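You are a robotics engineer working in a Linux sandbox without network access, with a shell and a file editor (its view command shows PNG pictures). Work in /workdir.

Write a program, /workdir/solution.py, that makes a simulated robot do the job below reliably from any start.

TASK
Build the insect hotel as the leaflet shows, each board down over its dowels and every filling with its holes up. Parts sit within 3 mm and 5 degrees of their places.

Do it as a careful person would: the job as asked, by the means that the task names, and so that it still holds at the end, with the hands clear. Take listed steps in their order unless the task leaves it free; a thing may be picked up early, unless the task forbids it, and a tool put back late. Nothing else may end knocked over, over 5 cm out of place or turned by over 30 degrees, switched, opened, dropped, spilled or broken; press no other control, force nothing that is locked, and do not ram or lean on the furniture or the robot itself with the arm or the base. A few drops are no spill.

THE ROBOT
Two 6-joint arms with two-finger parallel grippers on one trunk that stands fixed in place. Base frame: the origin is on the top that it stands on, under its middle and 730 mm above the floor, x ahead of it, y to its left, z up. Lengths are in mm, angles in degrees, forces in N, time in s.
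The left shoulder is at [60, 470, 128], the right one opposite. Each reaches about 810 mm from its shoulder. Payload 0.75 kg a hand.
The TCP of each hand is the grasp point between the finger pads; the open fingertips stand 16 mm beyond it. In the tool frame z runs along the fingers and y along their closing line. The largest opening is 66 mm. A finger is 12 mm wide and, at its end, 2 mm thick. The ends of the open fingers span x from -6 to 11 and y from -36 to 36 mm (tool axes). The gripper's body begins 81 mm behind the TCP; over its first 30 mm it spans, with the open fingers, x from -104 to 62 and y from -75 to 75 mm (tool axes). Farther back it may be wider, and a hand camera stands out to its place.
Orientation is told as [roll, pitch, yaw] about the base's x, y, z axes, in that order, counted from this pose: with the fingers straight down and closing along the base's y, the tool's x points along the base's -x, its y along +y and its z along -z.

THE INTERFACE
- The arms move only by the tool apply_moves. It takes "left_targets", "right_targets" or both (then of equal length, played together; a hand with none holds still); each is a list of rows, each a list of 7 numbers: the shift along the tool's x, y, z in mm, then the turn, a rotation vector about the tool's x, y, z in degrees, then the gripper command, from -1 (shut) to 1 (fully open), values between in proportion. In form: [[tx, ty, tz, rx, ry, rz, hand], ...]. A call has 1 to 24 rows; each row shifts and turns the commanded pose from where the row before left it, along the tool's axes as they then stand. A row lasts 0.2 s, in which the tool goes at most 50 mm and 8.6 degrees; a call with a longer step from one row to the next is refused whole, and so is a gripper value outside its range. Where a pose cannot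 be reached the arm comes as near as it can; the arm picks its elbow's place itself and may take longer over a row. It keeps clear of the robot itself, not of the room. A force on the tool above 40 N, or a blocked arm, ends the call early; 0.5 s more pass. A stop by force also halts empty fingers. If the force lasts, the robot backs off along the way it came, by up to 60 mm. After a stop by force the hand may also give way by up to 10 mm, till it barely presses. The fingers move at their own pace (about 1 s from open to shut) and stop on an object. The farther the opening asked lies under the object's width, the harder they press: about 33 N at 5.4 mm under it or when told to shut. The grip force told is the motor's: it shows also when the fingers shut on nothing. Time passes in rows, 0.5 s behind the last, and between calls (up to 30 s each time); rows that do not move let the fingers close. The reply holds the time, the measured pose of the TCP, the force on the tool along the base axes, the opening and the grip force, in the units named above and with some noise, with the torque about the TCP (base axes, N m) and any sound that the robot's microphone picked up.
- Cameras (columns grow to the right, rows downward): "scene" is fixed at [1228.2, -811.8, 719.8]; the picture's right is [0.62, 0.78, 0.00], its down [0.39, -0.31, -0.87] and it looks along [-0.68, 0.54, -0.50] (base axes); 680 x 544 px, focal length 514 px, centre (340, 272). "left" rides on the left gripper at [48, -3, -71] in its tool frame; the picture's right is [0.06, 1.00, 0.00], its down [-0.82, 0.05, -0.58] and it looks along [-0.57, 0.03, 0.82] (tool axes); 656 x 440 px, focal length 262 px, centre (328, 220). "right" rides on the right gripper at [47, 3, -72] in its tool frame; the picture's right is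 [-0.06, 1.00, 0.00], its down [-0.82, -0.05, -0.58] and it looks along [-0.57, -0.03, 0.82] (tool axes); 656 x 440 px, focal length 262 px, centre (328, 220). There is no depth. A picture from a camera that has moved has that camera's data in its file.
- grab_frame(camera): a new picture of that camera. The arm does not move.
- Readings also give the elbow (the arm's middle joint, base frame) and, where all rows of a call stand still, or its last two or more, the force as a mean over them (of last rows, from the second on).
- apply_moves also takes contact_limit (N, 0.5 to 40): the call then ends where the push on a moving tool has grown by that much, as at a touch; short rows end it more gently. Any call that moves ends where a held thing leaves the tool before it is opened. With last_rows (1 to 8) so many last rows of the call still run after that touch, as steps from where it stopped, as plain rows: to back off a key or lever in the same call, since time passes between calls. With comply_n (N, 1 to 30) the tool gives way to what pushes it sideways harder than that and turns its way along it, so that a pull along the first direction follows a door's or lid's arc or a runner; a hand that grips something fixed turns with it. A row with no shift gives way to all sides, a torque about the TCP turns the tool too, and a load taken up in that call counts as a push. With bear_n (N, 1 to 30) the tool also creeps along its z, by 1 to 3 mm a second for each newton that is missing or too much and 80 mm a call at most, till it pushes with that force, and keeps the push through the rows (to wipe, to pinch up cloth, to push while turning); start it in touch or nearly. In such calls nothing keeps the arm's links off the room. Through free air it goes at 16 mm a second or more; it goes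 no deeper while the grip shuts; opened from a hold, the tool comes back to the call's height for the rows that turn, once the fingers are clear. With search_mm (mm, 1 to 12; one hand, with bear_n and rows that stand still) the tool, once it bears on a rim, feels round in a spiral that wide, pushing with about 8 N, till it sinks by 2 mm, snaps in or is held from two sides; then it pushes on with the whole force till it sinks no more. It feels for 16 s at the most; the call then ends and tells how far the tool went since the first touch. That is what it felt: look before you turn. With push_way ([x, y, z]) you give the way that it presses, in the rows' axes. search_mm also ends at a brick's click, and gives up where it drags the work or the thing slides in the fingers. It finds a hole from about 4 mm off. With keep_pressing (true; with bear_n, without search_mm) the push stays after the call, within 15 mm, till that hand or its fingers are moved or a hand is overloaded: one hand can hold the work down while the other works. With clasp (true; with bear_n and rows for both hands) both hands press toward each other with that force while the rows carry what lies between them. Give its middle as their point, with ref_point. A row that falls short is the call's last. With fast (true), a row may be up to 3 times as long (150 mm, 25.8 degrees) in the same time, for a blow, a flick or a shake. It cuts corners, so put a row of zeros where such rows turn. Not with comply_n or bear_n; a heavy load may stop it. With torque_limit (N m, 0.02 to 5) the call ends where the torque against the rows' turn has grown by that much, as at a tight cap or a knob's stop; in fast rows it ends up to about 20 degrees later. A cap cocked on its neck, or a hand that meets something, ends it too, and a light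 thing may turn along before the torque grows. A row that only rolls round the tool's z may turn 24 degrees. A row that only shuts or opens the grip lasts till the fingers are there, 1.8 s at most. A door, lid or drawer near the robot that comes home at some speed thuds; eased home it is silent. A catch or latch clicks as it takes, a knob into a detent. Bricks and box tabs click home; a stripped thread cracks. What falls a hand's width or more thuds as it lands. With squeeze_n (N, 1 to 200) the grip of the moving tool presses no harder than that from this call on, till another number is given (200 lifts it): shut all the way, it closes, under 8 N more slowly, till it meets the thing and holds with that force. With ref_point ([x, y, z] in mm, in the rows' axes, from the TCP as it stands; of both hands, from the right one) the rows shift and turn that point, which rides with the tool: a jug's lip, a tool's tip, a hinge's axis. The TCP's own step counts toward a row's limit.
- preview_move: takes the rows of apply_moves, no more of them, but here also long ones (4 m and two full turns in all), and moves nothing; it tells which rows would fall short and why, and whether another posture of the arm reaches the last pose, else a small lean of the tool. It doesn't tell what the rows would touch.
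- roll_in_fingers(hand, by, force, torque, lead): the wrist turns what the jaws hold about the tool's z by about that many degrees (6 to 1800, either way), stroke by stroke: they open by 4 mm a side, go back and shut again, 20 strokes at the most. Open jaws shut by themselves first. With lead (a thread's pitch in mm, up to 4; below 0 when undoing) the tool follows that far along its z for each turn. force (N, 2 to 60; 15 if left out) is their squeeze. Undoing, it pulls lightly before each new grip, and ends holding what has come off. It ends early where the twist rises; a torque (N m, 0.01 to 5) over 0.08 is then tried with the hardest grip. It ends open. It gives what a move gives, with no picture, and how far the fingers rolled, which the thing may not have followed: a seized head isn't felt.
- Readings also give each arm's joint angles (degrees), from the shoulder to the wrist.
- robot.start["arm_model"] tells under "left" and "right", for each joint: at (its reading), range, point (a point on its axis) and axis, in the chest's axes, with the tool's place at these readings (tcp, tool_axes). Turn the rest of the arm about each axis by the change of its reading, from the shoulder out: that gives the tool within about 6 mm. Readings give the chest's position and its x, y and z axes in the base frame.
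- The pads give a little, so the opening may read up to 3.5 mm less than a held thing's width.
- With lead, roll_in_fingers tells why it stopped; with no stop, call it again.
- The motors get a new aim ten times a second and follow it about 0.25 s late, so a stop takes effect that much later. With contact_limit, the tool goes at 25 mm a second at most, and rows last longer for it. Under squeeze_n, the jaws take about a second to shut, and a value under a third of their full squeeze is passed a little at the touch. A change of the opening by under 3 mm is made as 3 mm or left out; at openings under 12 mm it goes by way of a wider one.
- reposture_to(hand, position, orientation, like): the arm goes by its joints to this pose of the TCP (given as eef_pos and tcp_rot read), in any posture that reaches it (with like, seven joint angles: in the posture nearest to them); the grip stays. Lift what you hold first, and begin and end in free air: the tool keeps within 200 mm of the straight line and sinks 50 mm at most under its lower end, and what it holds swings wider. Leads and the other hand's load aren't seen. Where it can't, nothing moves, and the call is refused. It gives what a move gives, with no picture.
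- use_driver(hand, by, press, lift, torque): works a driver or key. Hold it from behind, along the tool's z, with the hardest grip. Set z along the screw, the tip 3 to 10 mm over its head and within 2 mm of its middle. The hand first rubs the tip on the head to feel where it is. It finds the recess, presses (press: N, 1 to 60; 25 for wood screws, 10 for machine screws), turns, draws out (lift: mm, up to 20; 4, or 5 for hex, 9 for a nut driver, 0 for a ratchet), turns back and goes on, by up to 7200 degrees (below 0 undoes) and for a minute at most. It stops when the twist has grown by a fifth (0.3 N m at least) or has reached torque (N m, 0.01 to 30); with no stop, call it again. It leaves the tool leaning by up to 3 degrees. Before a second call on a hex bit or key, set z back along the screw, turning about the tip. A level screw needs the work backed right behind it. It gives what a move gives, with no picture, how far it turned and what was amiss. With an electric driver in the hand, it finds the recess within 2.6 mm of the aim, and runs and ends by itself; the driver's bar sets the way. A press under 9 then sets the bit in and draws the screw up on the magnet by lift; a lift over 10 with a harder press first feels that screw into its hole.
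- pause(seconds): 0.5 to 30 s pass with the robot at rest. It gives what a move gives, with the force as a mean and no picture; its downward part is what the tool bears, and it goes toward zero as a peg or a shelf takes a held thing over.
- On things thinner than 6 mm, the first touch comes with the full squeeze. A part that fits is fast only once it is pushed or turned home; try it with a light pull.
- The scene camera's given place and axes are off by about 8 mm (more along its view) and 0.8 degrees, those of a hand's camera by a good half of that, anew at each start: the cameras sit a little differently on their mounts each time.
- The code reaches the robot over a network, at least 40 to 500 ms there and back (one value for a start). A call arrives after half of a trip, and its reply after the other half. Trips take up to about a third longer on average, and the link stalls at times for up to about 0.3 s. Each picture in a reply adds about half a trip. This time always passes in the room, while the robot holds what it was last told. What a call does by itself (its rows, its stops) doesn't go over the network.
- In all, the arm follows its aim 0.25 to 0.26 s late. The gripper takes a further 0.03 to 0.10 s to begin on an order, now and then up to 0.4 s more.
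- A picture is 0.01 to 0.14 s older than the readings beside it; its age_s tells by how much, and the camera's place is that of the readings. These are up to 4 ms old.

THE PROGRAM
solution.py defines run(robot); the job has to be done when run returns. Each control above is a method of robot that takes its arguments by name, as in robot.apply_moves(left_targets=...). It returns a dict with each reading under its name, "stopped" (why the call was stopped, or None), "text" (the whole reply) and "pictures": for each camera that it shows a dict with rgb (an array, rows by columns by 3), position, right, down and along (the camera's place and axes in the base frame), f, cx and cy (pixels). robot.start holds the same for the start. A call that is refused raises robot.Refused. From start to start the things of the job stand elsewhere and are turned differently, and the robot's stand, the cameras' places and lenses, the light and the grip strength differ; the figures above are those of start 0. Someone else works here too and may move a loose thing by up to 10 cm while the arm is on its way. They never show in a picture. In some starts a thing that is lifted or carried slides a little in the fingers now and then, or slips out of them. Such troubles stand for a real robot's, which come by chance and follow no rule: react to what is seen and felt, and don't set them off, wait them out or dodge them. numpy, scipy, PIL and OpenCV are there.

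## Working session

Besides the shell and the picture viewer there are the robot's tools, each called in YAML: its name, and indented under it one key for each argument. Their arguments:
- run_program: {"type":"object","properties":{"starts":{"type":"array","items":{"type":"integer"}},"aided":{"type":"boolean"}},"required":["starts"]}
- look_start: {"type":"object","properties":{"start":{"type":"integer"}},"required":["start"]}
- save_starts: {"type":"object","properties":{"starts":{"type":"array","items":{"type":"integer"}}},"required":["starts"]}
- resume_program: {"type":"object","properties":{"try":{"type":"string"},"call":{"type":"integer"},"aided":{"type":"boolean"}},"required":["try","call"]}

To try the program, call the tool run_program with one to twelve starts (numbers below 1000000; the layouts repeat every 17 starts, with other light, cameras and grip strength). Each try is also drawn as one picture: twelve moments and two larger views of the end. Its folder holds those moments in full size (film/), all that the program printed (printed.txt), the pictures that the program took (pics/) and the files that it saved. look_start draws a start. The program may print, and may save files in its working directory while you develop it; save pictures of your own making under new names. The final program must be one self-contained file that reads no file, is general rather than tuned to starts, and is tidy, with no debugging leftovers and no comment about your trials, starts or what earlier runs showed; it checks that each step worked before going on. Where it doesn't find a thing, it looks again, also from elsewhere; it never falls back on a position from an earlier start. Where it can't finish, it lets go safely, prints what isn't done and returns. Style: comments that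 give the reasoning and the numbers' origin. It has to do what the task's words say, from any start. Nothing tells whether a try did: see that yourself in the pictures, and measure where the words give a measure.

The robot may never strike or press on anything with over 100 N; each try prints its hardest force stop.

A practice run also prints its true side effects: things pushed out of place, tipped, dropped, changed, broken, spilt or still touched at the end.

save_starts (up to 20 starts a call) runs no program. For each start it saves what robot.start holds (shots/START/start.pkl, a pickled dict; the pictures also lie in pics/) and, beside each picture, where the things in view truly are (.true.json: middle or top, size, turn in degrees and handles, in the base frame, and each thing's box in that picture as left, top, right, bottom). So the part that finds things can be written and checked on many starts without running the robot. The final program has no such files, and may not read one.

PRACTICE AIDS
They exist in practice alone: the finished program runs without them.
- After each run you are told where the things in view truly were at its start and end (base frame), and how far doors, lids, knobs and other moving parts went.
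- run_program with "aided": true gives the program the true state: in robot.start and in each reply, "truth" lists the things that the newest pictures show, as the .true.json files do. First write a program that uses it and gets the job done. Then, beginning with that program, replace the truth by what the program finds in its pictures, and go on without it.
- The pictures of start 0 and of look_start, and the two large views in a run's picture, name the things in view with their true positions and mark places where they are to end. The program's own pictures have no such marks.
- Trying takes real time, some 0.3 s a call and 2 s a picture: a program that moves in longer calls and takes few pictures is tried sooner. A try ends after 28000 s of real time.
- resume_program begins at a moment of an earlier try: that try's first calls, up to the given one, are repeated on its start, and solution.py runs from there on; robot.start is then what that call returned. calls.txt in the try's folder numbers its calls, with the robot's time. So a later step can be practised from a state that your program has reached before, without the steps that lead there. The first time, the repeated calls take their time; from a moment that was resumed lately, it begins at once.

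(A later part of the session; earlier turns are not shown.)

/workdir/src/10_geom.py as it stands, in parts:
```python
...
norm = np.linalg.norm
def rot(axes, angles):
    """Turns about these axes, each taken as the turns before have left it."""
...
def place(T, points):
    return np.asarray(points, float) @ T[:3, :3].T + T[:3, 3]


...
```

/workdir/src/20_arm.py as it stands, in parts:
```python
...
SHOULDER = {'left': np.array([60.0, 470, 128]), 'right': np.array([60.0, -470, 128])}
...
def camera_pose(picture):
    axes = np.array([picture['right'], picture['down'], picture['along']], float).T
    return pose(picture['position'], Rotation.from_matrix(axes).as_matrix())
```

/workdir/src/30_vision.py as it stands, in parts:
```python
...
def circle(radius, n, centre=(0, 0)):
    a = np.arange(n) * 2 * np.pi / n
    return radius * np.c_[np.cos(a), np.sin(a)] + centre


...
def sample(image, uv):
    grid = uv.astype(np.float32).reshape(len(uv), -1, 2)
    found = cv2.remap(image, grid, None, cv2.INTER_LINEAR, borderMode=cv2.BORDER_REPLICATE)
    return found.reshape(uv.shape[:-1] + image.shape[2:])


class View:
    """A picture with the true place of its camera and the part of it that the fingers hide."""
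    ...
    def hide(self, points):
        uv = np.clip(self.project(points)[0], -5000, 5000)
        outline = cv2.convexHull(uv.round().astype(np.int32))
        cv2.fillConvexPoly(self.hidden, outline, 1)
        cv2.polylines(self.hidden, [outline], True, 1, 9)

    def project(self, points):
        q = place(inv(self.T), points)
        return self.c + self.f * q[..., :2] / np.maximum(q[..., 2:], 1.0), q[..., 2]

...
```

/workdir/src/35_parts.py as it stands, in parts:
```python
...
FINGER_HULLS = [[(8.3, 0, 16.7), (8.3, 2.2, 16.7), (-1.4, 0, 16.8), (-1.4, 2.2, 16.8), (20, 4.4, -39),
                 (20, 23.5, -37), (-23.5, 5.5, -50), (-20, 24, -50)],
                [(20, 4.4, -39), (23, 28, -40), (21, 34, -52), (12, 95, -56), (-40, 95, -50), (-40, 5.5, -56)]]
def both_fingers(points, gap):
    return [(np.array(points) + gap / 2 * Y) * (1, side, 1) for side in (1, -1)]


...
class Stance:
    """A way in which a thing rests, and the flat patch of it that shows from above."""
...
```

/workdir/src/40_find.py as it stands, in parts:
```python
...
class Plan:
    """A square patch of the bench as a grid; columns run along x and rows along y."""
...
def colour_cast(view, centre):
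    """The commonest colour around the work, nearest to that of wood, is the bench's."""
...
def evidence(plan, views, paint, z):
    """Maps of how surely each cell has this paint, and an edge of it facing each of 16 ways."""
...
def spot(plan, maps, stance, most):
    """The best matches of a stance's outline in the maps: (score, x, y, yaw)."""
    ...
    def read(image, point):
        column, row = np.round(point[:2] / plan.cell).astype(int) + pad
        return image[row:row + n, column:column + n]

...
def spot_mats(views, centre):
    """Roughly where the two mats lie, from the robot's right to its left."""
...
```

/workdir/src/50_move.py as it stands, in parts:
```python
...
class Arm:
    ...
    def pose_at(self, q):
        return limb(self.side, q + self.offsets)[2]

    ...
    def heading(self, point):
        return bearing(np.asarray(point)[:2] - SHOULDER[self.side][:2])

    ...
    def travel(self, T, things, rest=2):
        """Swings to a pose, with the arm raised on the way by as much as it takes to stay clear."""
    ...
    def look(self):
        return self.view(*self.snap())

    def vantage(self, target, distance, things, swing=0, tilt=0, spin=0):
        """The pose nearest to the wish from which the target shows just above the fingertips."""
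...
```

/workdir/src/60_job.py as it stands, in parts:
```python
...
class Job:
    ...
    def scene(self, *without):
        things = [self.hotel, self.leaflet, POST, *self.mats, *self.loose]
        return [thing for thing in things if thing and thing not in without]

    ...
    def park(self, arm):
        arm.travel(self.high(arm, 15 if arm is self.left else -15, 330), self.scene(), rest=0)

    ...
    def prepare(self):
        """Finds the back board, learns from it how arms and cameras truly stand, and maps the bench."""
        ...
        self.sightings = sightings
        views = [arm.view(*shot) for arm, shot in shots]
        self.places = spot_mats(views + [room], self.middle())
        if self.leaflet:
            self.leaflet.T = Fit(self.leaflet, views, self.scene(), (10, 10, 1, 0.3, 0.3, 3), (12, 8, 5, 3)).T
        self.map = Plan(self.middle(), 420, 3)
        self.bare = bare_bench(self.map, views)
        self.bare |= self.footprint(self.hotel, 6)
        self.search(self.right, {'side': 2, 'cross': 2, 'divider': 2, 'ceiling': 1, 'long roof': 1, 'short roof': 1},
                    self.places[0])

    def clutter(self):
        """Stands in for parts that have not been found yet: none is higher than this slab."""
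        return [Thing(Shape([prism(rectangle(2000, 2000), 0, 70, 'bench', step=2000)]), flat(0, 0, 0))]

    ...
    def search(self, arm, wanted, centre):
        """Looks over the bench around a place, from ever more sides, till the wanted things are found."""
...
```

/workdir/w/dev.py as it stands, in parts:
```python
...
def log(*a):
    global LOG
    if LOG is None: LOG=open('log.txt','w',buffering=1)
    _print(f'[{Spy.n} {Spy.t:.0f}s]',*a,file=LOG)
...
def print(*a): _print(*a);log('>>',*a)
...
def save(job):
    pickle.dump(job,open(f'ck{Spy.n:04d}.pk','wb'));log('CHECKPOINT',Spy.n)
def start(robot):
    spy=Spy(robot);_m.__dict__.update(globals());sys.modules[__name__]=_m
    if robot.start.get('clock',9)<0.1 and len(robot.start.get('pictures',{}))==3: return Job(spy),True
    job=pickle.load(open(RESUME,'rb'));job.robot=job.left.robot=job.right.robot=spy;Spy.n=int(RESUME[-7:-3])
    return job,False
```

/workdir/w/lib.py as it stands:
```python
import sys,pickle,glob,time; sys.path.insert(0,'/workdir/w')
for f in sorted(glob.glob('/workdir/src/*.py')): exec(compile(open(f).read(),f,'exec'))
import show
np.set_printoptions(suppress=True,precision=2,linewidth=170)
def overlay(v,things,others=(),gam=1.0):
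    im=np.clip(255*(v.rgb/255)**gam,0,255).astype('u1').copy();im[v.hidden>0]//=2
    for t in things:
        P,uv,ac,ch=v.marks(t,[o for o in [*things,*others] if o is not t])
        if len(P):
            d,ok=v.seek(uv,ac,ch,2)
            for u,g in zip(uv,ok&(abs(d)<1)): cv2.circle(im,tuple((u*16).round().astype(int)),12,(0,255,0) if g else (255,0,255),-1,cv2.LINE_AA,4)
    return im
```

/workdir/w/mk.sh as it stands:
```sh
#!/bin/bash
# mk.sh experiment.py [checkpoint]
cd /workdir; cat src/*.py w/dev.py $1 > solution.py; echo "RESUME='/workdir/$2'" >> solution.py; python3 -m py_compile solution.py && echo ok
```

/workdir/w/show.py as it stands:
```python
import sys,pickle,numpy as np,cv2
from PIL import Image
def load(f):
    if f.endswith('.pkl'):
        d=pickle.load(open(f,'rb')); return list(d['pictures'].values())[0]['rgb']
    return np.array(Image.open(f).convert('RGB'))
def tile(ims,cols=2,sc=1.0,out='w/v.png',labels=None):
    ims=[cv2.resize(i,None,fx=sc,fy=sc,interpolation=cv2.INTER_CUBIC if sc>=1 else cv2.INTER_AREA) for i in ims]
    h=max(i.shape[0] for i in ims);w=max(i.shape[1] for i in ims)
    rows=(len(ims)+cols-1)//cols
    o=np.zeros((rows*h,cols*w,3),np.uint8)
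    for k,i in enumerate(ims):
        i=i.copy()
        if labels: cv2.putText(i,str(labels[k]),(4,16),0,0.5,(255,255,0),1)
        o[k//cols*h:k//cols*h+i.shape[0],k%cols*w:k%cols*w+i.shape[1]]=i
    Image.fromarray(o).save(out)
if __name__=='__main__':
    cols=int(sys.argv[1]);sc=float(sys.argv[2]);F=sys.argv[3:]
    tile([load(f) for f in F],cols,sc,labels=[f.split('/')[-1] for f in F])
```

```bash
cd /workdir; grep -v "joints allow" runs/012_start2/log.txt | sed -n '30,200p' | cut -c1-170 | awk 'NR<75'; ls runs/012_start2/pics | grep png | tr '\n' ' '
```

```text
[35 81s] r travel 20 [ 269. -192.  223.] err [ 3.1 -2.4  0.4 -0.3  0.  -0.4] dq [-57  13 -23 -14  32 -14] F [-4.4 -4.7 -3.7] op 66.1 
[37 86s] r travel 8 [199. -73. 223.] err [-3.7  0.9  0.4  0.1  0.1  0.2] dq [ 46 -15  13  12  -8  27] F [-1.6 -8.3 -3.1] op 66.1 
[39 89s] r travel 6 [ 338. -155.  225.] err [ 2.4  0.6  2.3  1.2 -0.3 -0.2] dq [-47 -32   1  58 -73 -22] F [3.2 3.3 0.5] op 66.1 
[41 93s] r travel 7 [ 167. -289.  225.] err [ 1.  -2.3  2.4  0.3 -0.9  0.2] dq [  7 -77   8 -66  -2 -19] F [2.8 4.  2.8] op 66.1 
[43 98s] r travel 9 [ 125. -133.  209.] err [-1.   2.2 -5.5 -1.1  0.6  0.1] dq [  9 118 -28  29  26   3] F [-1.  -5.9 -3.1] op 66.1 
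[45 104s] r travel 18 [ 351. -248.  221.] err [-0.1 -2.4 -1.1  0.4  0.9 -0.3] dq [-76   8  13  85  34 -48] F [-5.6 -3.7 -3.3] op 66.1 
[46 104s] CHECKPOINT 46
[46 104s] >> [0.9 1.  0.9 1.  1.5 0.7] [(array([-0.7, -0.3,  0.1,  3.4,  1.1, -0.6]), array([ -1.3,   2.9, -10.4,  -0.4,   0.1,  -0.4]), np.float64(1.0)), (array([ 0.4, -
[47 109s] r travel 8 [ 222. -338.  106.] err [ 1.9  1.9  3.   0.7 -1.5  0.4] dq [ 39 -78  17 -45 -98  11] F [4.8 4.2 1.8] op 25.9 
[48 109s] fit 0048_1 side [ 0.2  0.7  2.2 -0.1  0.   0.2] 136 0.89
[49 111s] r slide 2 [ 218. -340.   84.] err [-1.8 -0.6 -3.5 -0.1  0.9 -0.2] dq [-23  57  25  62  -2 -27] F [-1.2 -0.8  3.7] op 25.9 
[50 113s] r settle 4 [ 220. -340.   86.] err [ 0.5 -0.6 -1.1 -0.2 -0.   0.1] dq [-14  21  10 -11 -22 -20] F [-1.7  0.8  4.3] op 25.9 
[51 115s] r slide 3 [ 219. -339.   67.] err [-0.9  0.7  1.2  0.2  0.2 -0.7] dq [ 38 -23 -16 -11  44 116] F [-1.1 -0.8  4.2] op 25.9 
[53 119s] r rise 5 [ 216. -338.  153.] err [-2.1  0.4  2.9  0.7 -0.4  0.6] dq [ -1 -99   5  57  23 -79] F [ 1.2  1.4 -4.9] op 10.8 
[54 122s] r travel 11 [252.  41. 128.] err [  2.7  -2.6 -16.6  -2.3  -0.   -0.4] dq [ -9 165  17 -76  40  30] F [ -2.1 -10.3  -3.2] op 10.8 
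[55 122s] fit 0055_2 None [-1.3  0.1  0.3  0.2  3.7  0.1] 106 0.89
[55 122s] fit 0055_3 hotel [-0.2  0.1 -0.7  0.1 -0.  -0. ] 420 0.88
[56 125s] r slide 2 [249.  44. 126.] err [ 0.8  1.6 -0.1  0.2 -0.1  0.5] dq [ -9  13 -11  10 -42 -52] F [ 2.9 10.4 -0.4] op 10.8 
[57 127s] r settle 4 [248.  43. 127.] err [ 0.1  0.3  0.7  0.1  0.  -0.3] dq [  2   5 -21  -6  18  32] F [1.3 1.4 2.3] op 10.8 
[58 129s] r settle 4 [248.  43. 126.] err [ 0.2  0.1 -0.3 -0.  -0.1  0.1] dq [ 1  4  1 -9 -5 -6] F [0.4 1.1 2.8] op 10.8 
[59 129s] fit 0059_4 None [-0.1  0.  -0.1  0.1  0.3 -0. ] 102 0.93
[59 129s] fit 0059_5 hotel [ 0.   0.   0.1  0.   0.1 -0. ] 425 0.9
[60 132s] r settle 4 [248.  43. 127.] err [ 0.   0.   0.2  0.1  0.1 -0.1] dq [ -3  -6   7   8 -12   9] F [0.1 2.1 3. ] op 10.8 
[61 134s] r slide 6 [247.  43.  84.] err [-0.7  0.6  0.6  0.  -0.1  0.4] dq [  8  -2  -7   5  -1 -32] F [0.3 1.6 2.4] op 10.8 
[62 134s] fit 0062_6 None [-0.4  0.   0.3  0.1  0.3 -0. ] 103 0.92
[62 134s] fit 0062_7 hotel [ 0.2  0.1  0.1 -0.  -0.  -0. ] 353 0.86
[63 137s] r settle 4 [249.  42.  83.] err [ 1.2 -0.4  0.  -0.1 -0.2 -0.2] dq [ -2   6  -7 -35  13  28] F [1.  1.6 2.7] op 10.8 
[64 139s] r settle 4 [247.  42.  83.] err [-0.5 -0.4 -0.  -0.   0.1  0. ] dq [ 1 -8 12 12  1 -8] F [0.5 0.6 2. ] op 10.8 
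[65 142s] r settle 4 [249.  43.  83.] err [ 0.7 -0.   0.2  0.   0.2 -0. ] dq [-15   2 -10  27   3 -25] F [0.2 0.3 1.6] op 10.8 
[66 144s] r settle 4 [248.  42.  82.] err [ 0.3 -0.3 -1.2  0.   0.  -0.2] dq [ -3   7  14  -8 -17  25] F [ 0.2 -0.7  0.7] op 10.8 
[67 146s] r settle 4 [247.  43.  84.] err [-0.7  0.6  1.   0.2 -0.1  0.2] dq [  8 -13   9  -1 -22  -3] F [0.8 1.4 2.3] op 10.8 
[68 146s] fit 0068_8 None [-0.1  0.   0.1 -0.   0.1  0. ] 103 0.94
[68 146s] fit 0068_9 hotel [-0. -0. -0. -0. -0.  0.] 358 0.84
[69 149s] r settle 4 [248.  42.  83.] err [-0.2 -0.8  0.3 -0.2  0.1  0.1] dq [ -5  -8   2  20  20 -29] F [1.2 2.1 2.2] op 10.8 
[70 151s] r settle 4 [249.  44.  83.] err [ 0.9  1.4  0.1  0.1  0.1 -0.3] dq [ -5  32 -56   7  25  19] F [0.6 1.6 1.9] op 10.8 
[71 153s] r settle 4 [247.  43.  82.] err [-0.6 -0.2 -0.4 -0.1 -0.4  0. ] dq [ 21   0  15 -56  -3  41] F [1.1 0.9 2.3] op 10.8 
[72 155s] r settle 4 [249.  42.  82.] err [ 0.7 -1.1 -0.6  0.   0.   0.2] dq [-16 -17  41  12 -37 -34] F [0.9 0.8 3. ] op 10.8 
[73 158s] r settle 4 [247.  43.  83.] err [-0.5  0.  -0.1 -0.3  0.2 -0.2] dq [  4  17 -36  18  52   3] F [0.3 0.3 1.9] op 10.8 
[74 160s] r slide 7 [249.  47.  79.] err [ 1.3  4.2 16.2  1.5 -1.   0.5] dq [  13 -124  -67  -49   16  -25] F [-0.3  1.1 17.5] op 10.8 
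[74 160s] >> seated [ 5.4  3.2 14.5  0.5 -1.7  0.5] [-0.3  1.1 17.5]
[75 160s] fit 0075_0 None [-2.1 -1.1 -2.8 -1.4  0.8 -0.1] 105 0.7
[75 160s] fit 0075_1 hotel [-0.2 -0.  -0.   0.   0.  -0. ] 337 0.82
[75 160s] >> seated [ 3.9  2.2 12.  -0.9 -1.   0.4] [-0.3  1.1 17.5]
[76 163s] r put_board 1 [249.  47.  79.] err [ 0.1 -0.5 -0.4  0.  -0.   0.1] dq [ -4  -9  24   0 -23  -8] F [ 0.8  0.  16. ] op 10.8 
[76 163s] >> pushed 4 [ 3.7  1.9 11.7 -0.9 -1.   0.5] [ 0.8  0.  16. ]
[77 165s] r put_board 1 [250.  47.  78.] err [ 0.3 -0.5 -1.4  0.1  0.2 -0. ] dq [-12   1  23  22 -30 -11] F [ 2.7  2.8 21.5] op 10.8 
[77 165s] >> pushed 8 [ 3.6  1.5 10.2 -0.7 -0.9  0.5] [ 2.7  2.8 21.5]
[78 166s] r put_board 1 [250.  47.  77.] err [-0.   0.4 -0.3  0.1 -0.2  0.2] dq [  3  -2  16 -16 -34   1] F [-0.1  1.5  7.4] op 10.8 
[80 169s] r rise 3 [248.  46. 128.] err [-2.2 -1.1  1.3  0.1  0.3  0.3] dq [  7 -46  46  41 -12 -35] F [ 0.7 -0.1 -4. ] op 22.0 
[81 169s] fit 0081_2 hotel [ 0.  -0.  -0.1  0.  -0.1  0. ] 428 0.86
[81 169s] fit 0081_3 side [-0.1  1.9  2.7 -2.3 -7.  -0.4] 158 0.32
[81 169s] >> result [-0.1  1.9  2.7 -2.3 -7.  -0.4] 0.3227848101265823
[81 169s] >> side True
[81 169s] CHECKPOINT 81
[81 169s] >> side False
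[81 169s] CHECKPOINT 81
[82 173s] r travel 9 [ 114. -208.  108.] err [ 2.4  1.5  3.7  1.6 -1.  -0.2] dq [  30  -88   40 -169  -71  159] F [-0.3  5.9  0. ] op 25.9 
[83 173s] fit 0083_4 cross [ 1.3 -1.4 -0.2 -0.2  0.2 -0.1] 122 0.97
[84 175s] r slide 2 [ 114. -211.   82.] err [ 0.1 -1.1 -4.2 -1.2  0.6 -0.4] dq [-45 101 -23  91  26 -66] F [-0.6  0.7  4. ] op 25.9 
[85 177s] r settle 4 [ 115. -210.   87.] err [ 1.4 -0.2  0.4  0.3 -0.6  0.2] dq [ 14 -25  30 -93 -25  52] F [-0.8  1.1  4.3] op 25.9 
[86 180s] r settle 4 [ 114. -210.   86.] err [ 0.2  0.2 -0.4 -0.   0.3  0.1] dq [-28   9  -3  40 -16 -53] F [ 0.2 -0.8  4. ] op 25.9 
[87 182s] r slide 3 [ 112. -210.   65.] err [-1.6  0.1  0.8 -0.1  0.  -0. ] dq [ 40  -7 -14   5  37  29] F [0.6 0.  4. ] op 25.9 
[88 184s] r settle 4 [ 114. -210.   65.] err [ 0.2  0.3 -0.   0.2 -0.2  0.3] dq [  2  -9  17 -31 -34   1] F [0.1 0.8 3.5] op 25.9 
[90 188s] r rise 5 [ 111. -211.  152.] err [-2.2 -0.9  2.9  0.3  0.4  0.2] dq [ 20 -64 -12  52  36 -30] F [-0.2  1.1 -5.8] op 10.8 
[91 193s] r travel 18 [303. -44. 136.] err [ 2.9 -1.  -7.7 -1.1  1.1 -0.3] dq [-43 141 -78  15  88  18] F [-2.3 -2.8 -0.9] op 10.8 
[92 193s] fit 0092_5 None [-3.6  0.1 -1.7  0.1  4.1 -0.1] 95 0.61
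[92 193s] fit 0092_6 hotel [ 0.4 -0.8  0.8 -0.2 -0.2 -0. ] 446 0.84
[93 195s] r slide 2 [301. -43. 128.] err [ 0.8  1.  -0.4  0.3 -0.8 -0.5] dq [  17  -36   58  -31 -119   28] F [ 5.7  7.1 -1.2] op 10.8 
[94 197s] r settle 4 [300. -44. 129.] err [-0.1  0.   0.3  0.1  0.   0.2] dq [ -2   2  -7   8  11 -19] F [1.2 1.6 2.4] op 10.8 
[95 197s] fit 0095_7 None [ 0.2 -0.1 -0.6 -0.1  0.2 -0. ] 96 0.71
[95 197s] fit 0095_8 hotel [-0.2 -0.2  0.1 -0.  -0.  -0. ] 407 0.79
[96 200s] r settle 4 [300. -44. 128.] err [ 0.1 -0.4 -1.2 -0.2  0.4  0.3] dq [-10  33 -26  13  46 -28] F [0.6 0.7 1.2] op 10.8 
[97 202s] r settle 4 [301. -44. 130.] err [ 1.5  0.1  0.1  0.1 -0.1 -0.2] dq [-15   4  -5   6 -15   1] F [-0.5 -0.4  1.3] op 10.8 
[98 204s] r settle 4 [300. -44. 129.] err [-0.   0.2 -0.   0.1  0.   0. ] dq [-1 -1  4  8 -7 -7] F [-1.2 -1.6  0.9] op 10.8 
000_left.png 000_right.png 000_scene.png 004_right.png 009_left.png 012_scene.png 015_left.png 017_left.png 020_left.png 022_left.png 027_right.png 029_right.png 032_right.png 034_right.png 037_right.png 039_right.png 042_right.png 044_right.png 047_right.png 049_right.png 052_right.png 055_right.png 057_right.png 060_right.png 062_right.png 071_right.png 076_right.png 080_right.png 087_right.png 096_right.png 103_right.png 105_right.png 116_right.png 119_right.png 125_right.png 132_right.png 140_right.png 147_right.png 150_right.png 158_right.png 166_right.png 174_right.png 181_right.png 189_right.png 195_right.png 
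```

View /workdir/runs/012_start2/film.png

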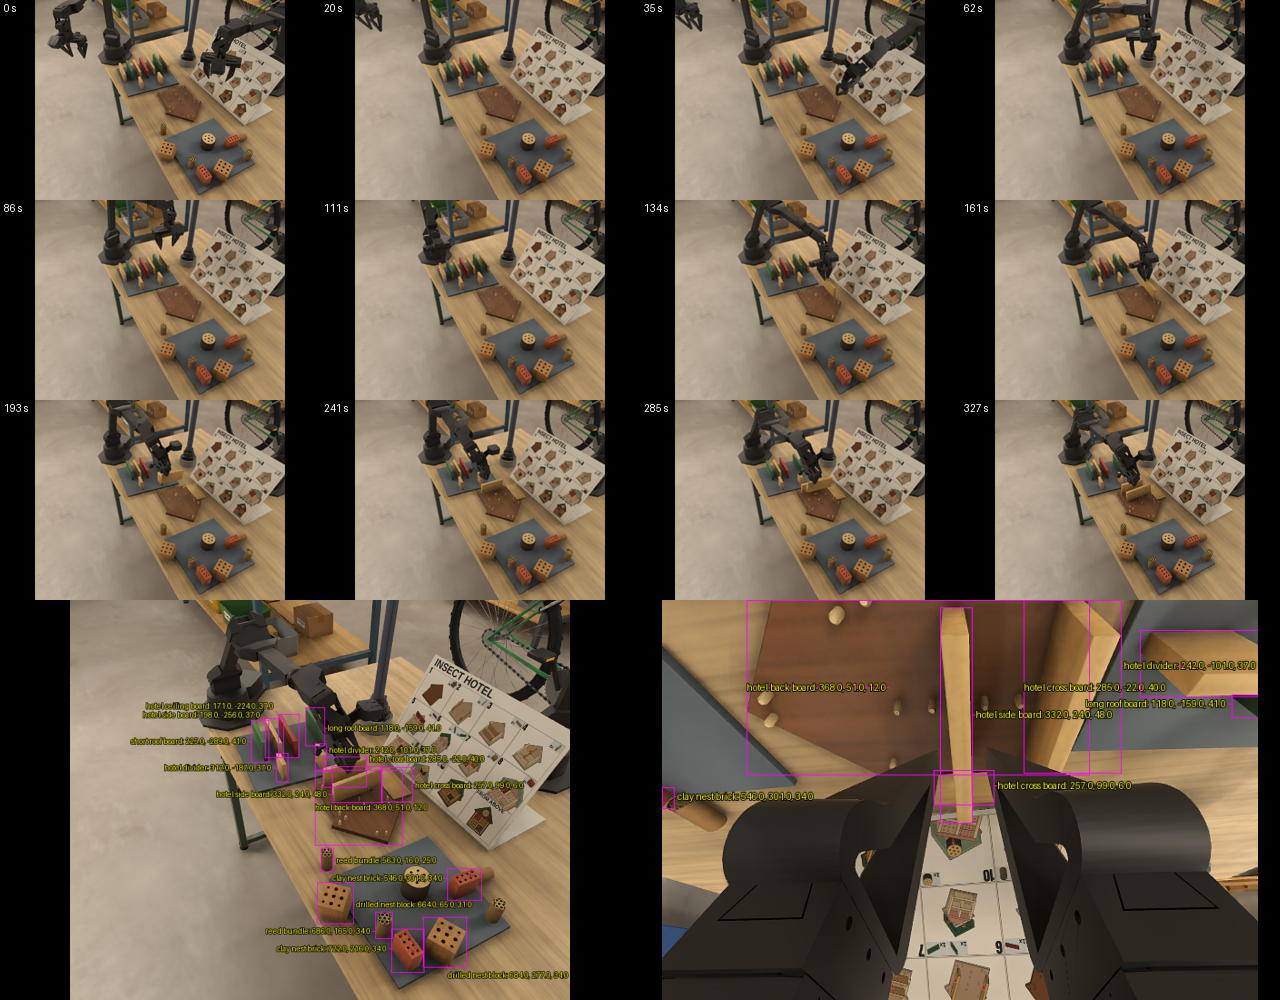

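```bash
cd /workdir; cat >> w/lib.py <<'E'
import json,os
from PIL import Image
class Spy: pass
def loadck(p):
    import types
    class U(pickle.Unpickler):
        def find_class(s,m,n):
            return globals()[n] if n in globals() and not m.startswith(('numpy','scipy','builtins')) else super().find_class(m,n)
    return U(open(p,'rb')).load()
def runviews(d,job=None):
    S=pickle.load(open(d+'/shots.pk','rb'));P=sorted(f for f in glob.glob(d+'/pics/*.png') if 'scene' not in f and '/000_' not in f)[-len(S):]
    out={}
    for (n,side,q,op,T,mount,bal),f in zip(S,P):
        j=json.load(open(f[:-3]+'json'));pic=dict(rgb=np.array(Image.open(f).convert('RGB')),f=j.get('f',261.7),cx=328,cy=220)
        if job: a=getattr(job,side);T=a.pose_at(q);mount=a.mount;bal=a.balance
        v=View(pic,T@mount,bal)
        for hull in FINGER_HULLS:
            for p in both_fingers(hull,op): v.hide(place(T,p))
        v.side=side;v.tool=T;v.opening=op;out[n]=v
    return out
E
cat runs/012_start2/pics/047_right.json | head -c 400; cat > w/t2.py <<'E'
exec(open('/workdir/w/lib.py').read())
job=loadck('runs/012_start2/ck0046.pk');V=runviews('runs/012_start2',job)
vs=[V[n] for n in V if 31<n<47];print([n for n in V if 31<n<47])
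show.tile([overlay(v,job.loose+job.mats) for v in vs],3,0.75)
E
python3 w/t2.py
```

```text
{"position": [226.7, -186.5, 291.1], "right": [0.0986, 0.9949, -0.0196], "down": [0.7798, -0.065, 0.6226], "along": [0.6182, -0.0767, -0.7823], "f": 261.7, "cx": 328.0, "cy": 220.0, "age_s": 0.015}[32, 34, 36, 38, 40, 42, 44, 46]
```

View /workdir/w/v.png

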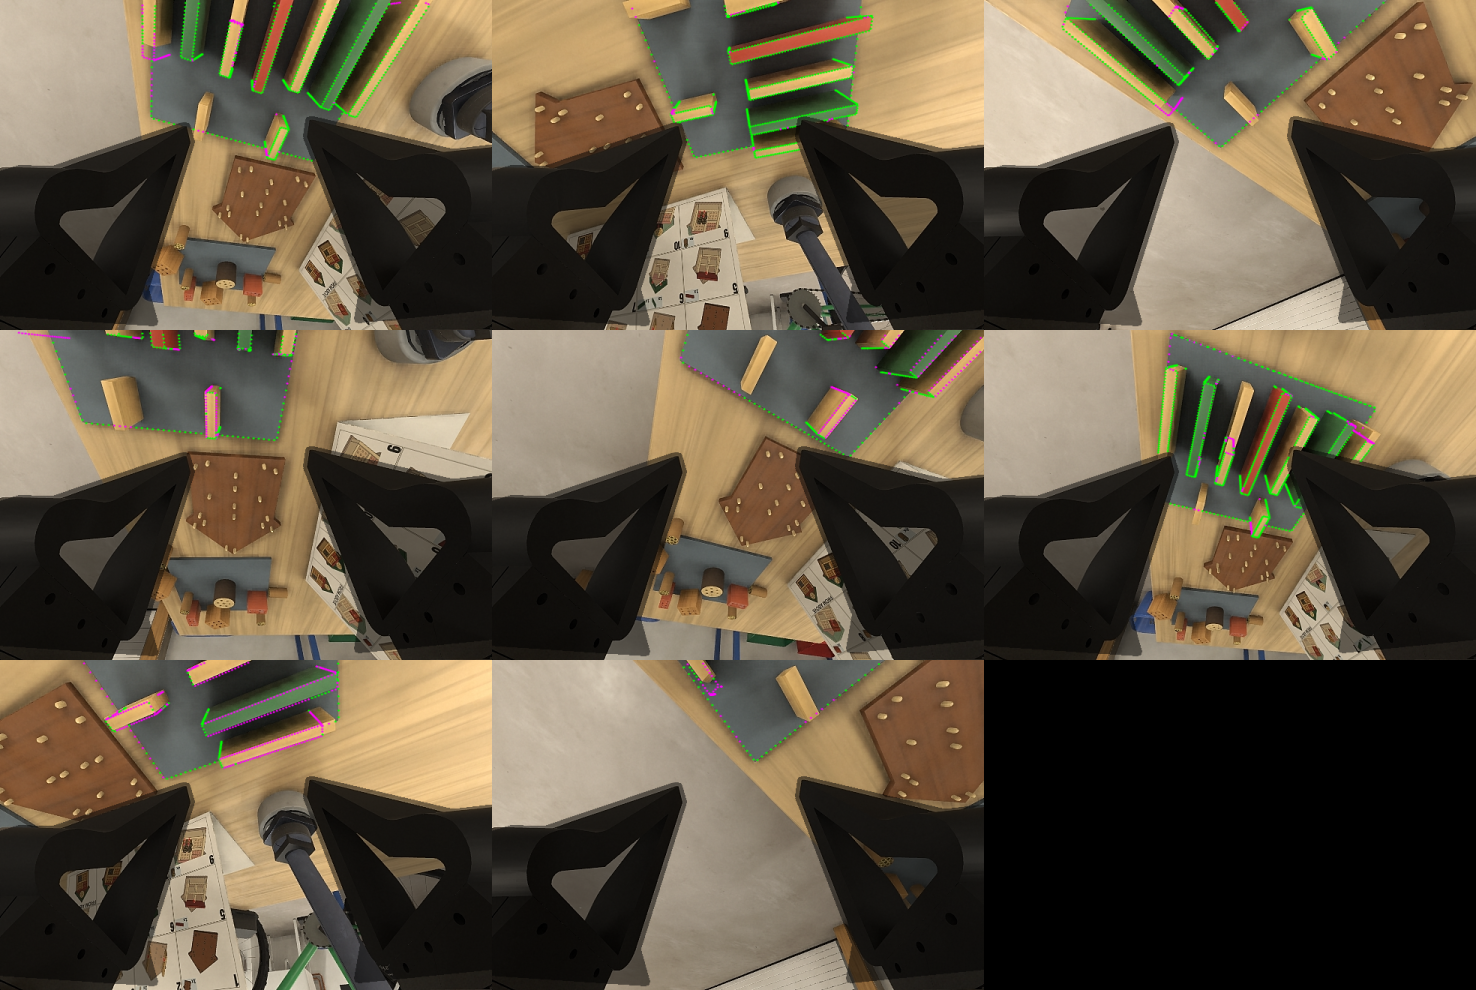

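```bash
cd /workdir; cat > w/t3.py <<'E'
exec(open('/workdir/w/lib.py').read())
for s in (1,2):
    D=pickle.load(open(f'w/V{s}.pk','rb'))
    print([ (n,sd) for n,sd,v in D[0]]);print(D[1])
    vs=[(n,v) for n,sd,v in D[0] if 'fill' in n]
    if s==1: A=vs
    else: A+=vs
show.tile([v.rgb[:300,100:556].astype('u1') for n,v in A][:12],3,1.0,labels=[n for n,v in A])
E
python3 w/t3.py
```

```text
[('over', 'right'), ('cal0', 'right'), ('cal1', 'right'), ('cal2', 'right'), ('cal3', 'right'), ('cal4', 'right'), ('cal5', 'right'), ('rack0', 'right'), ('rack1', 'right'), ('rack2', 'right'), ('park', 'right'), ('over', 'left'), ('cal0', 'left'), ('cal1', 'left'), ('fill0', 'left'), ('fill1', 'left'), ('fill2', 'left')]
[[  0.08  -1.     0.   557.64]
 [  1.     0.08   0.   -77.79]
 [  0.     0.     1.     0.  ]
 [  0.     0.     0.     1.  ]]
[('over', 'right'), ('cal0', 'right'), ('cal1', 'right'), ('cal2', 'right'), ('cal3', 'right'), ('cal4', 'right'), ('cal5', 'right'), ('rack0', 'right'), ('rack1', 'right'), ('rack2', 'right'), ('park', 'right'), ('over', 'left'), ('cal0', 'left'), ('cal1', 'left'), ('fill0', 'left'), ('fill1', 'left'), ('fill2', 'left')]
[[  0.66   0.75   0.   325.81]
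 [ -0.75   0.66  -0.    26.33]
 [ -0.     0.     1.     0.  ]
 [  0.     0.     0.     1.  ]]
```

View /workdir/w/v.png

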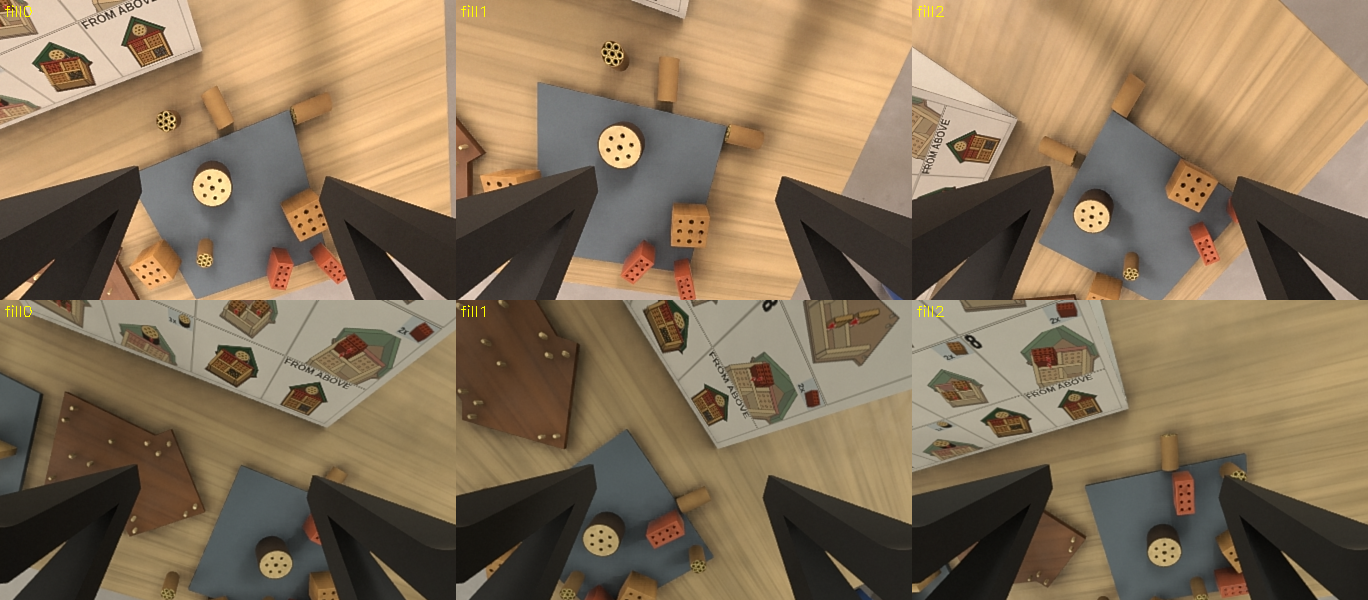

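```bash
cd /workdir; cat > w/t4.py <<'E'
exec(open('/workdir/w/lib.py').read())
ims=[];S=[0,1,2,3,4,6,7,8,9,10,11,12,13,14,15,16]
for s in S:
    d=pickle.load(open(f'shots/{s}/start.pkl','rb'));p=d['pictures']['scene']
    L=json.load(open(f'shots/{s}/pics/000_scene.true.json'));L=L if isinstance(L,list) else L['things']
    F=[t for t in L if 'nest' in t['name'] or 'reed' in t['name']]
    print(s,[(t['name'].split()[-1],t['tilt'],int(t['centre'][2]),int(norm(np.array(t['centre'][:2])-[60,470]))) for t in F if t['tilt']],'max r',max(int(norm(np.array(t['centre'][:2])-[60,470])) for t in F))
    v=View(p,camera_pose(p));v.balance=colour_cast(v,np.array([450,0,0.]));c=spot_mats([v],np.array([450,0,0.]))[1]
    pl=Plan(c,230,1.3);uv,_=v.project(np.dstack([pl.xy,np.full(pl.xy.shape[:2],25)]));ims.append(np.rot90(sample(v.rgb,uv)[::-1],1).astype('u1'))
show.tile(ims,4,1.0,labels=S)
E
python3 w/t4.py
```

```text
0 [('brick', 90, 13, 628)] max r 628
1 [('block', 11, 31, 620), ('bundle', 90, 13, 359)] max r 620
2 [('block', 9, 31, 727)] max r 727
3 [('bundle', 90, 13, 664)] max r 664
4 [] max r 723
6 [('block', 12, 30, 731), ('bundle', 90, 13, 364)] max r 731
7 [('block', 12, 30, 689)] max r 689
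8 [('bundle', 90, 13, 558)] max r 719
9 [('brick', 15, 32, 423)] max r 697
10 [('brick', 12, 30, 407)] max r 728
11 [('brick', 15, 32, 460), ('bundle', 90, 13, 749)] max r 749
12 [] max r 747
13 [('block', 11, 32, 684), ('bundle', 90, 13, 740)] max r 740
14 [('block', 11, 30, 629), ('brick', 20, 32, 589)] max r 651
15 [('brick', 16, 32, 364), ('brick', 90, 13, 388), ('bundle', 90, 13, 297)] max r 587
16 [('block', 15, 32, 673), ('bundle', 90, 13, 703)] max r 703
```

View /workdir/w/v.png

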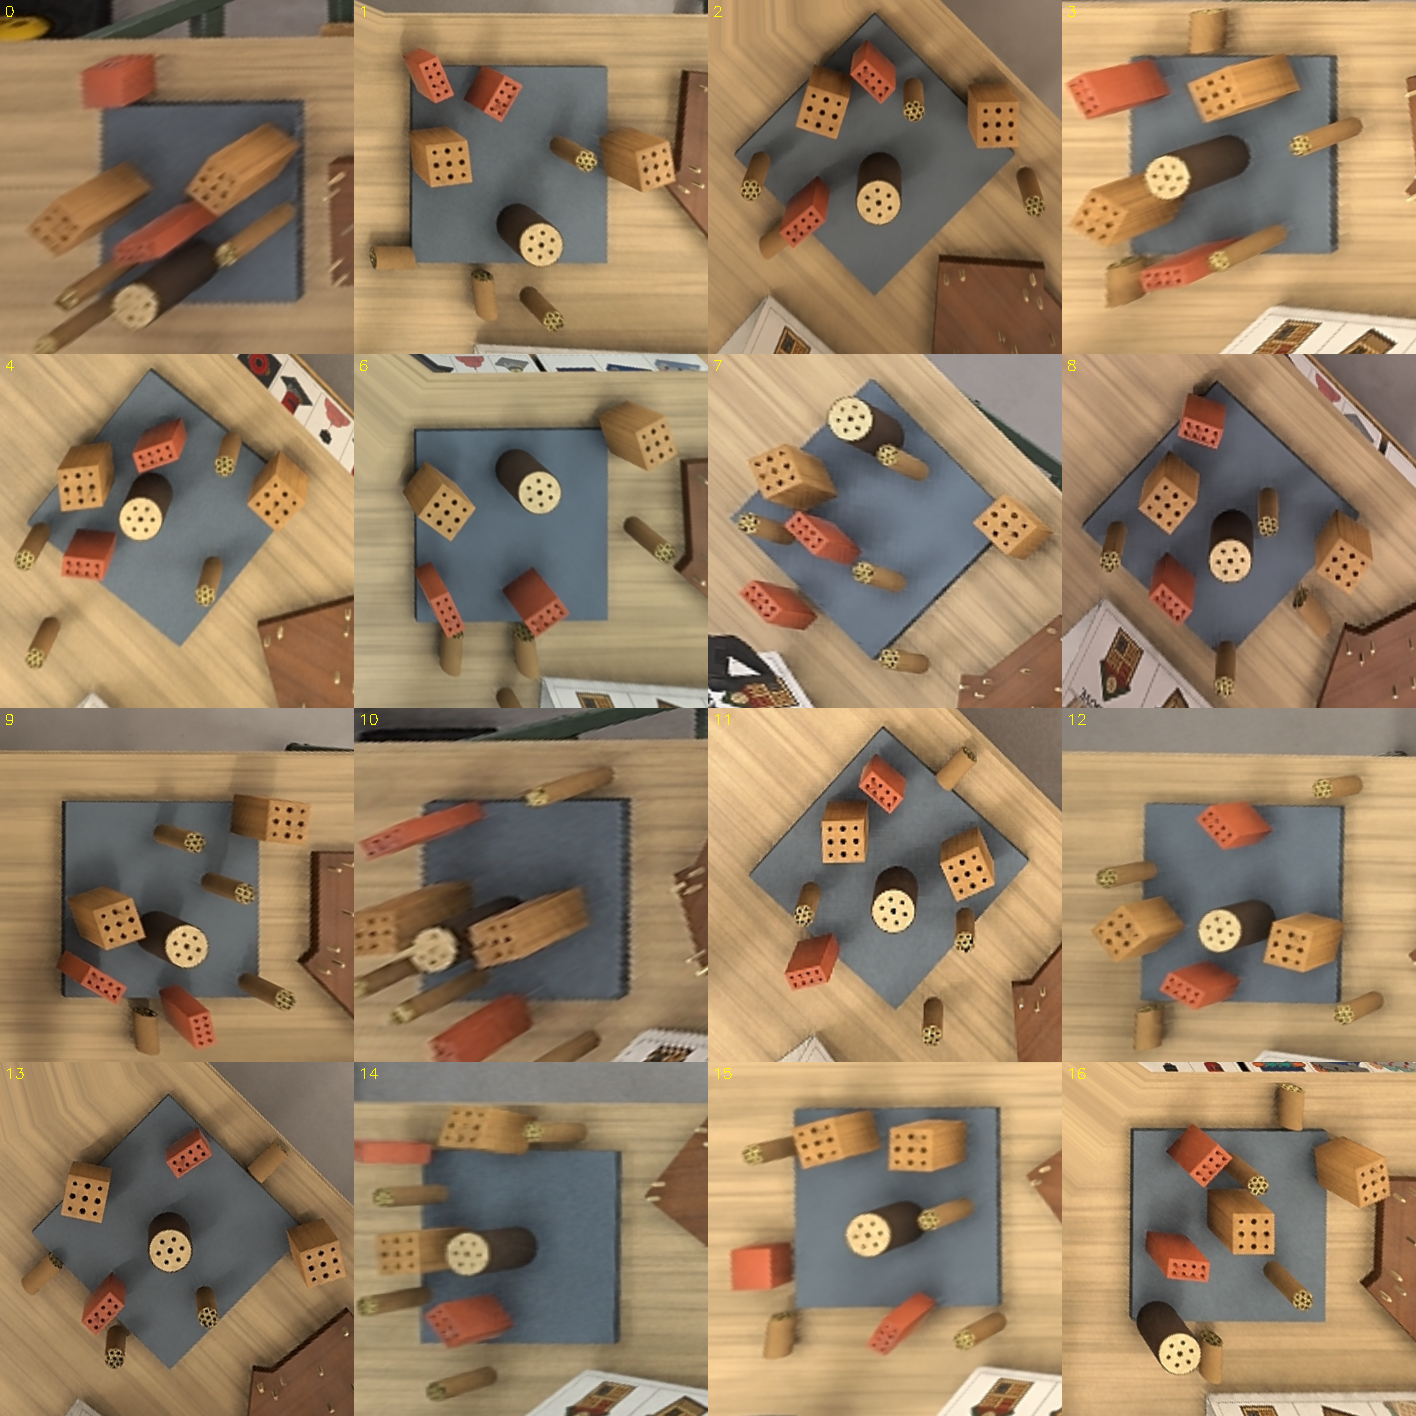

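```bash
cd /workdir; python3 - <<'E'
p='src/60_job.py';s=open(p).read()
a=s.index("        self.search(self.right, {'side'");b=s.index("    def clutter")
s=s[:a]+"\n"+s[b:]
open(p,'w').write(s)
E
cat > w/e2.py <<'E'
def run(robot):
    job,new=start(robot)
    truth=robot.start['truth'];job.prepare();save(job);job.park(job.right);arm=job.left;things=job.scene()+job.clutter()
    L=truth if isinstance(truth,list) else truth['scene']
    c=job.places[1];views=[]
    for swing,aside in((0,0),(40,60),(-40,-60)):
        T=arm.vantage(c+rot('Z',arm.heading(c))@(-40,aside,30),380,things,swing)
        if T is not None: arm.travel(T,things);views.append(arm.look())
    pl=Plan(c,200,2);m=evidence(pl,views,'grain',59);g=spot(pl,m,Stance('log',circle(27.5,12),50,'grain',1),3);print(g)
    targets=[('log',np.array([*g[0][1:3],59]),0)]+[(t['name'],np.array(t['centre'])+(25*Z if t['tilt']<45 else 0),t['tilt']) for t in L if 'nest' in t['name'] or 'reed' in t['name']]
    done=set()
    for name,p,tilt in sorted(targets,key=lambda t:norm(t[1]-SHOULDER['left'])):
        if (name,tilt>45) in done: continue
        done.add((name,tilt>45))
        for swing in ((-150,-90,-30,30,90,150) if tilt>45 else (-50,50)):
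            T=arm.vantage(p,135 if tilt<45 else 165,things,swing,15 if tilt>45 else 0)
            if T is not None: arm.travel(T,things);arm.look();log('CLOSE',name,p,tilt,swing)
    save(job)
E
w/mk.sh w/e2.py
```

```text
ok
```

run_program:
  starts: [15]
  aided: true

```text
start 15: the program ran to its end; ended at 177 s after 86 calls; force stops 0; side effects: none; picture: runs/013_start15/film.png
truly, at the start (base frame, mm): hotel back board middle [542.0, 34.0, 12.0], turned -9.0 degrees; hotel side board middle [575.0, -319.0, 37.0], turned 93.0 degrees; hotel side board middle [408.0, -329.0, 37.0], turned 93.0 degrees; hotel cross board middle [491.0, -324.0, 37.0], turned 93.0 degrees; hotel cross board middle [659.0, -314.0, 37.0], turned 93.0 degrees; hotel divider middle [586.0, -186.0, 37.0], turned 93.0 degrees; hotel divider middle [476.0, -193.0, 37.0], turned 93.0 degrees; hotel ceiling board middle [533.0, -322.0, 37.0], turned 93.0 degrees; long roof board middle [450.0, -326.0, 41.0], turned 93.0 degrees; short roof board middle [617.0, -317.0, 41.0], turned 93.0 degrees; drilled nest block middle [608.0, 259.0, 34.0], turned -3.0 degrees; drilled nest block middle [617.0, 373.0, 34.0], turned 15.0 degrees; clay nest brick middle [380.0, 296.0, 32.0], turned -40.0 degrees; clay nest brick middle [448.0, 493.0, 13.0], turned 1.0 degrees; reed bundle middle [357.0, 470.0, 13.0], turned -98.0 degrees; reed bundle middle [520.0, 237.0, 34.0], turned 89.0 degrees
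truly, at the end (base frame, mm): hotel back board middle [542.0, 34.0, 12.0], turned -9.0 degrees; hotel side board middle [575.0, -319.0, 37.0], turned 93.0 degrees; hotel side board middle [408.0, -329.0, 37.0], turned 93.0 degrees; hotel cross board middle [491.0, -324.0, 37.0], turned 93.0 degrees; hotel cross board middle [659.0, -314.0, 37.0], turned 93.0 degrees; hotel divider middle [586.0, -186.0, 37.0], turned 93.0 degrees; hotel divider middle [476.0, -193.0, 37.0], turned 93.0 degrees; hotel ceiling board middle [533.0, -322.0, 37.0], turned 93.0 degrees; long roof board middle [450.0, -326.0, 41.0], turned 93.0 degrees; short roof board middle [617.0, -317.0, 41.0], turned 93.0 degrees; drilled nest block middle [608.0, 259.0, 34.0], turned -3.0 degrees; drilled nest block middle [617.0, 373.0, 34.0], turned 15.0 degrees; clay nest brick middle [380.0, 296.0, 32.0], turned -40.0 degrees; clay nest brick middle [448.0, 493.0, 13.0], turned 1.0 degrees; reed bundle middle [357.0, 470.0, 13.0], turned -98.0 degrees; reed bundle middle [520.0, 237.0, 34.0], turned 89.0 degrees
[(np.float64(0.5226553678512573), np.float64(508.11782328087554), np.float64(304.5297416364093), np.float64(0.0)), (np.float64(0.23439444601535797), np.float64(498.11782328087554), np.float64(184.5297416364093), np.float64(0.0)), (np.float64(0.22604936361312866), np.float64(488.11782328087554), np.float64(184.5297416364093), np.float64(0.0))]
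```

```bash
cd /workdir; cat > w/t5.py <<'E'
exec(open('/workdir/w/lib.py').read())
d='runs/013_start15';V=runviews(d)
L=[l for l in open(d+'/log.txt') if 'CLOSE' in l];ims=[];lab=[]
for l in L:
    n=int(l[1:].split()[0]);ims.append(np.clip(V[n].rgb[55:225,243:413]*1.15,0,255).astype('u1'));lab.append(f"{n} "+l.split()[-1])
show.tile(ims,6,1.45,labels=lab)
E
python3 w/t5.py
```

```text
(no output)
```

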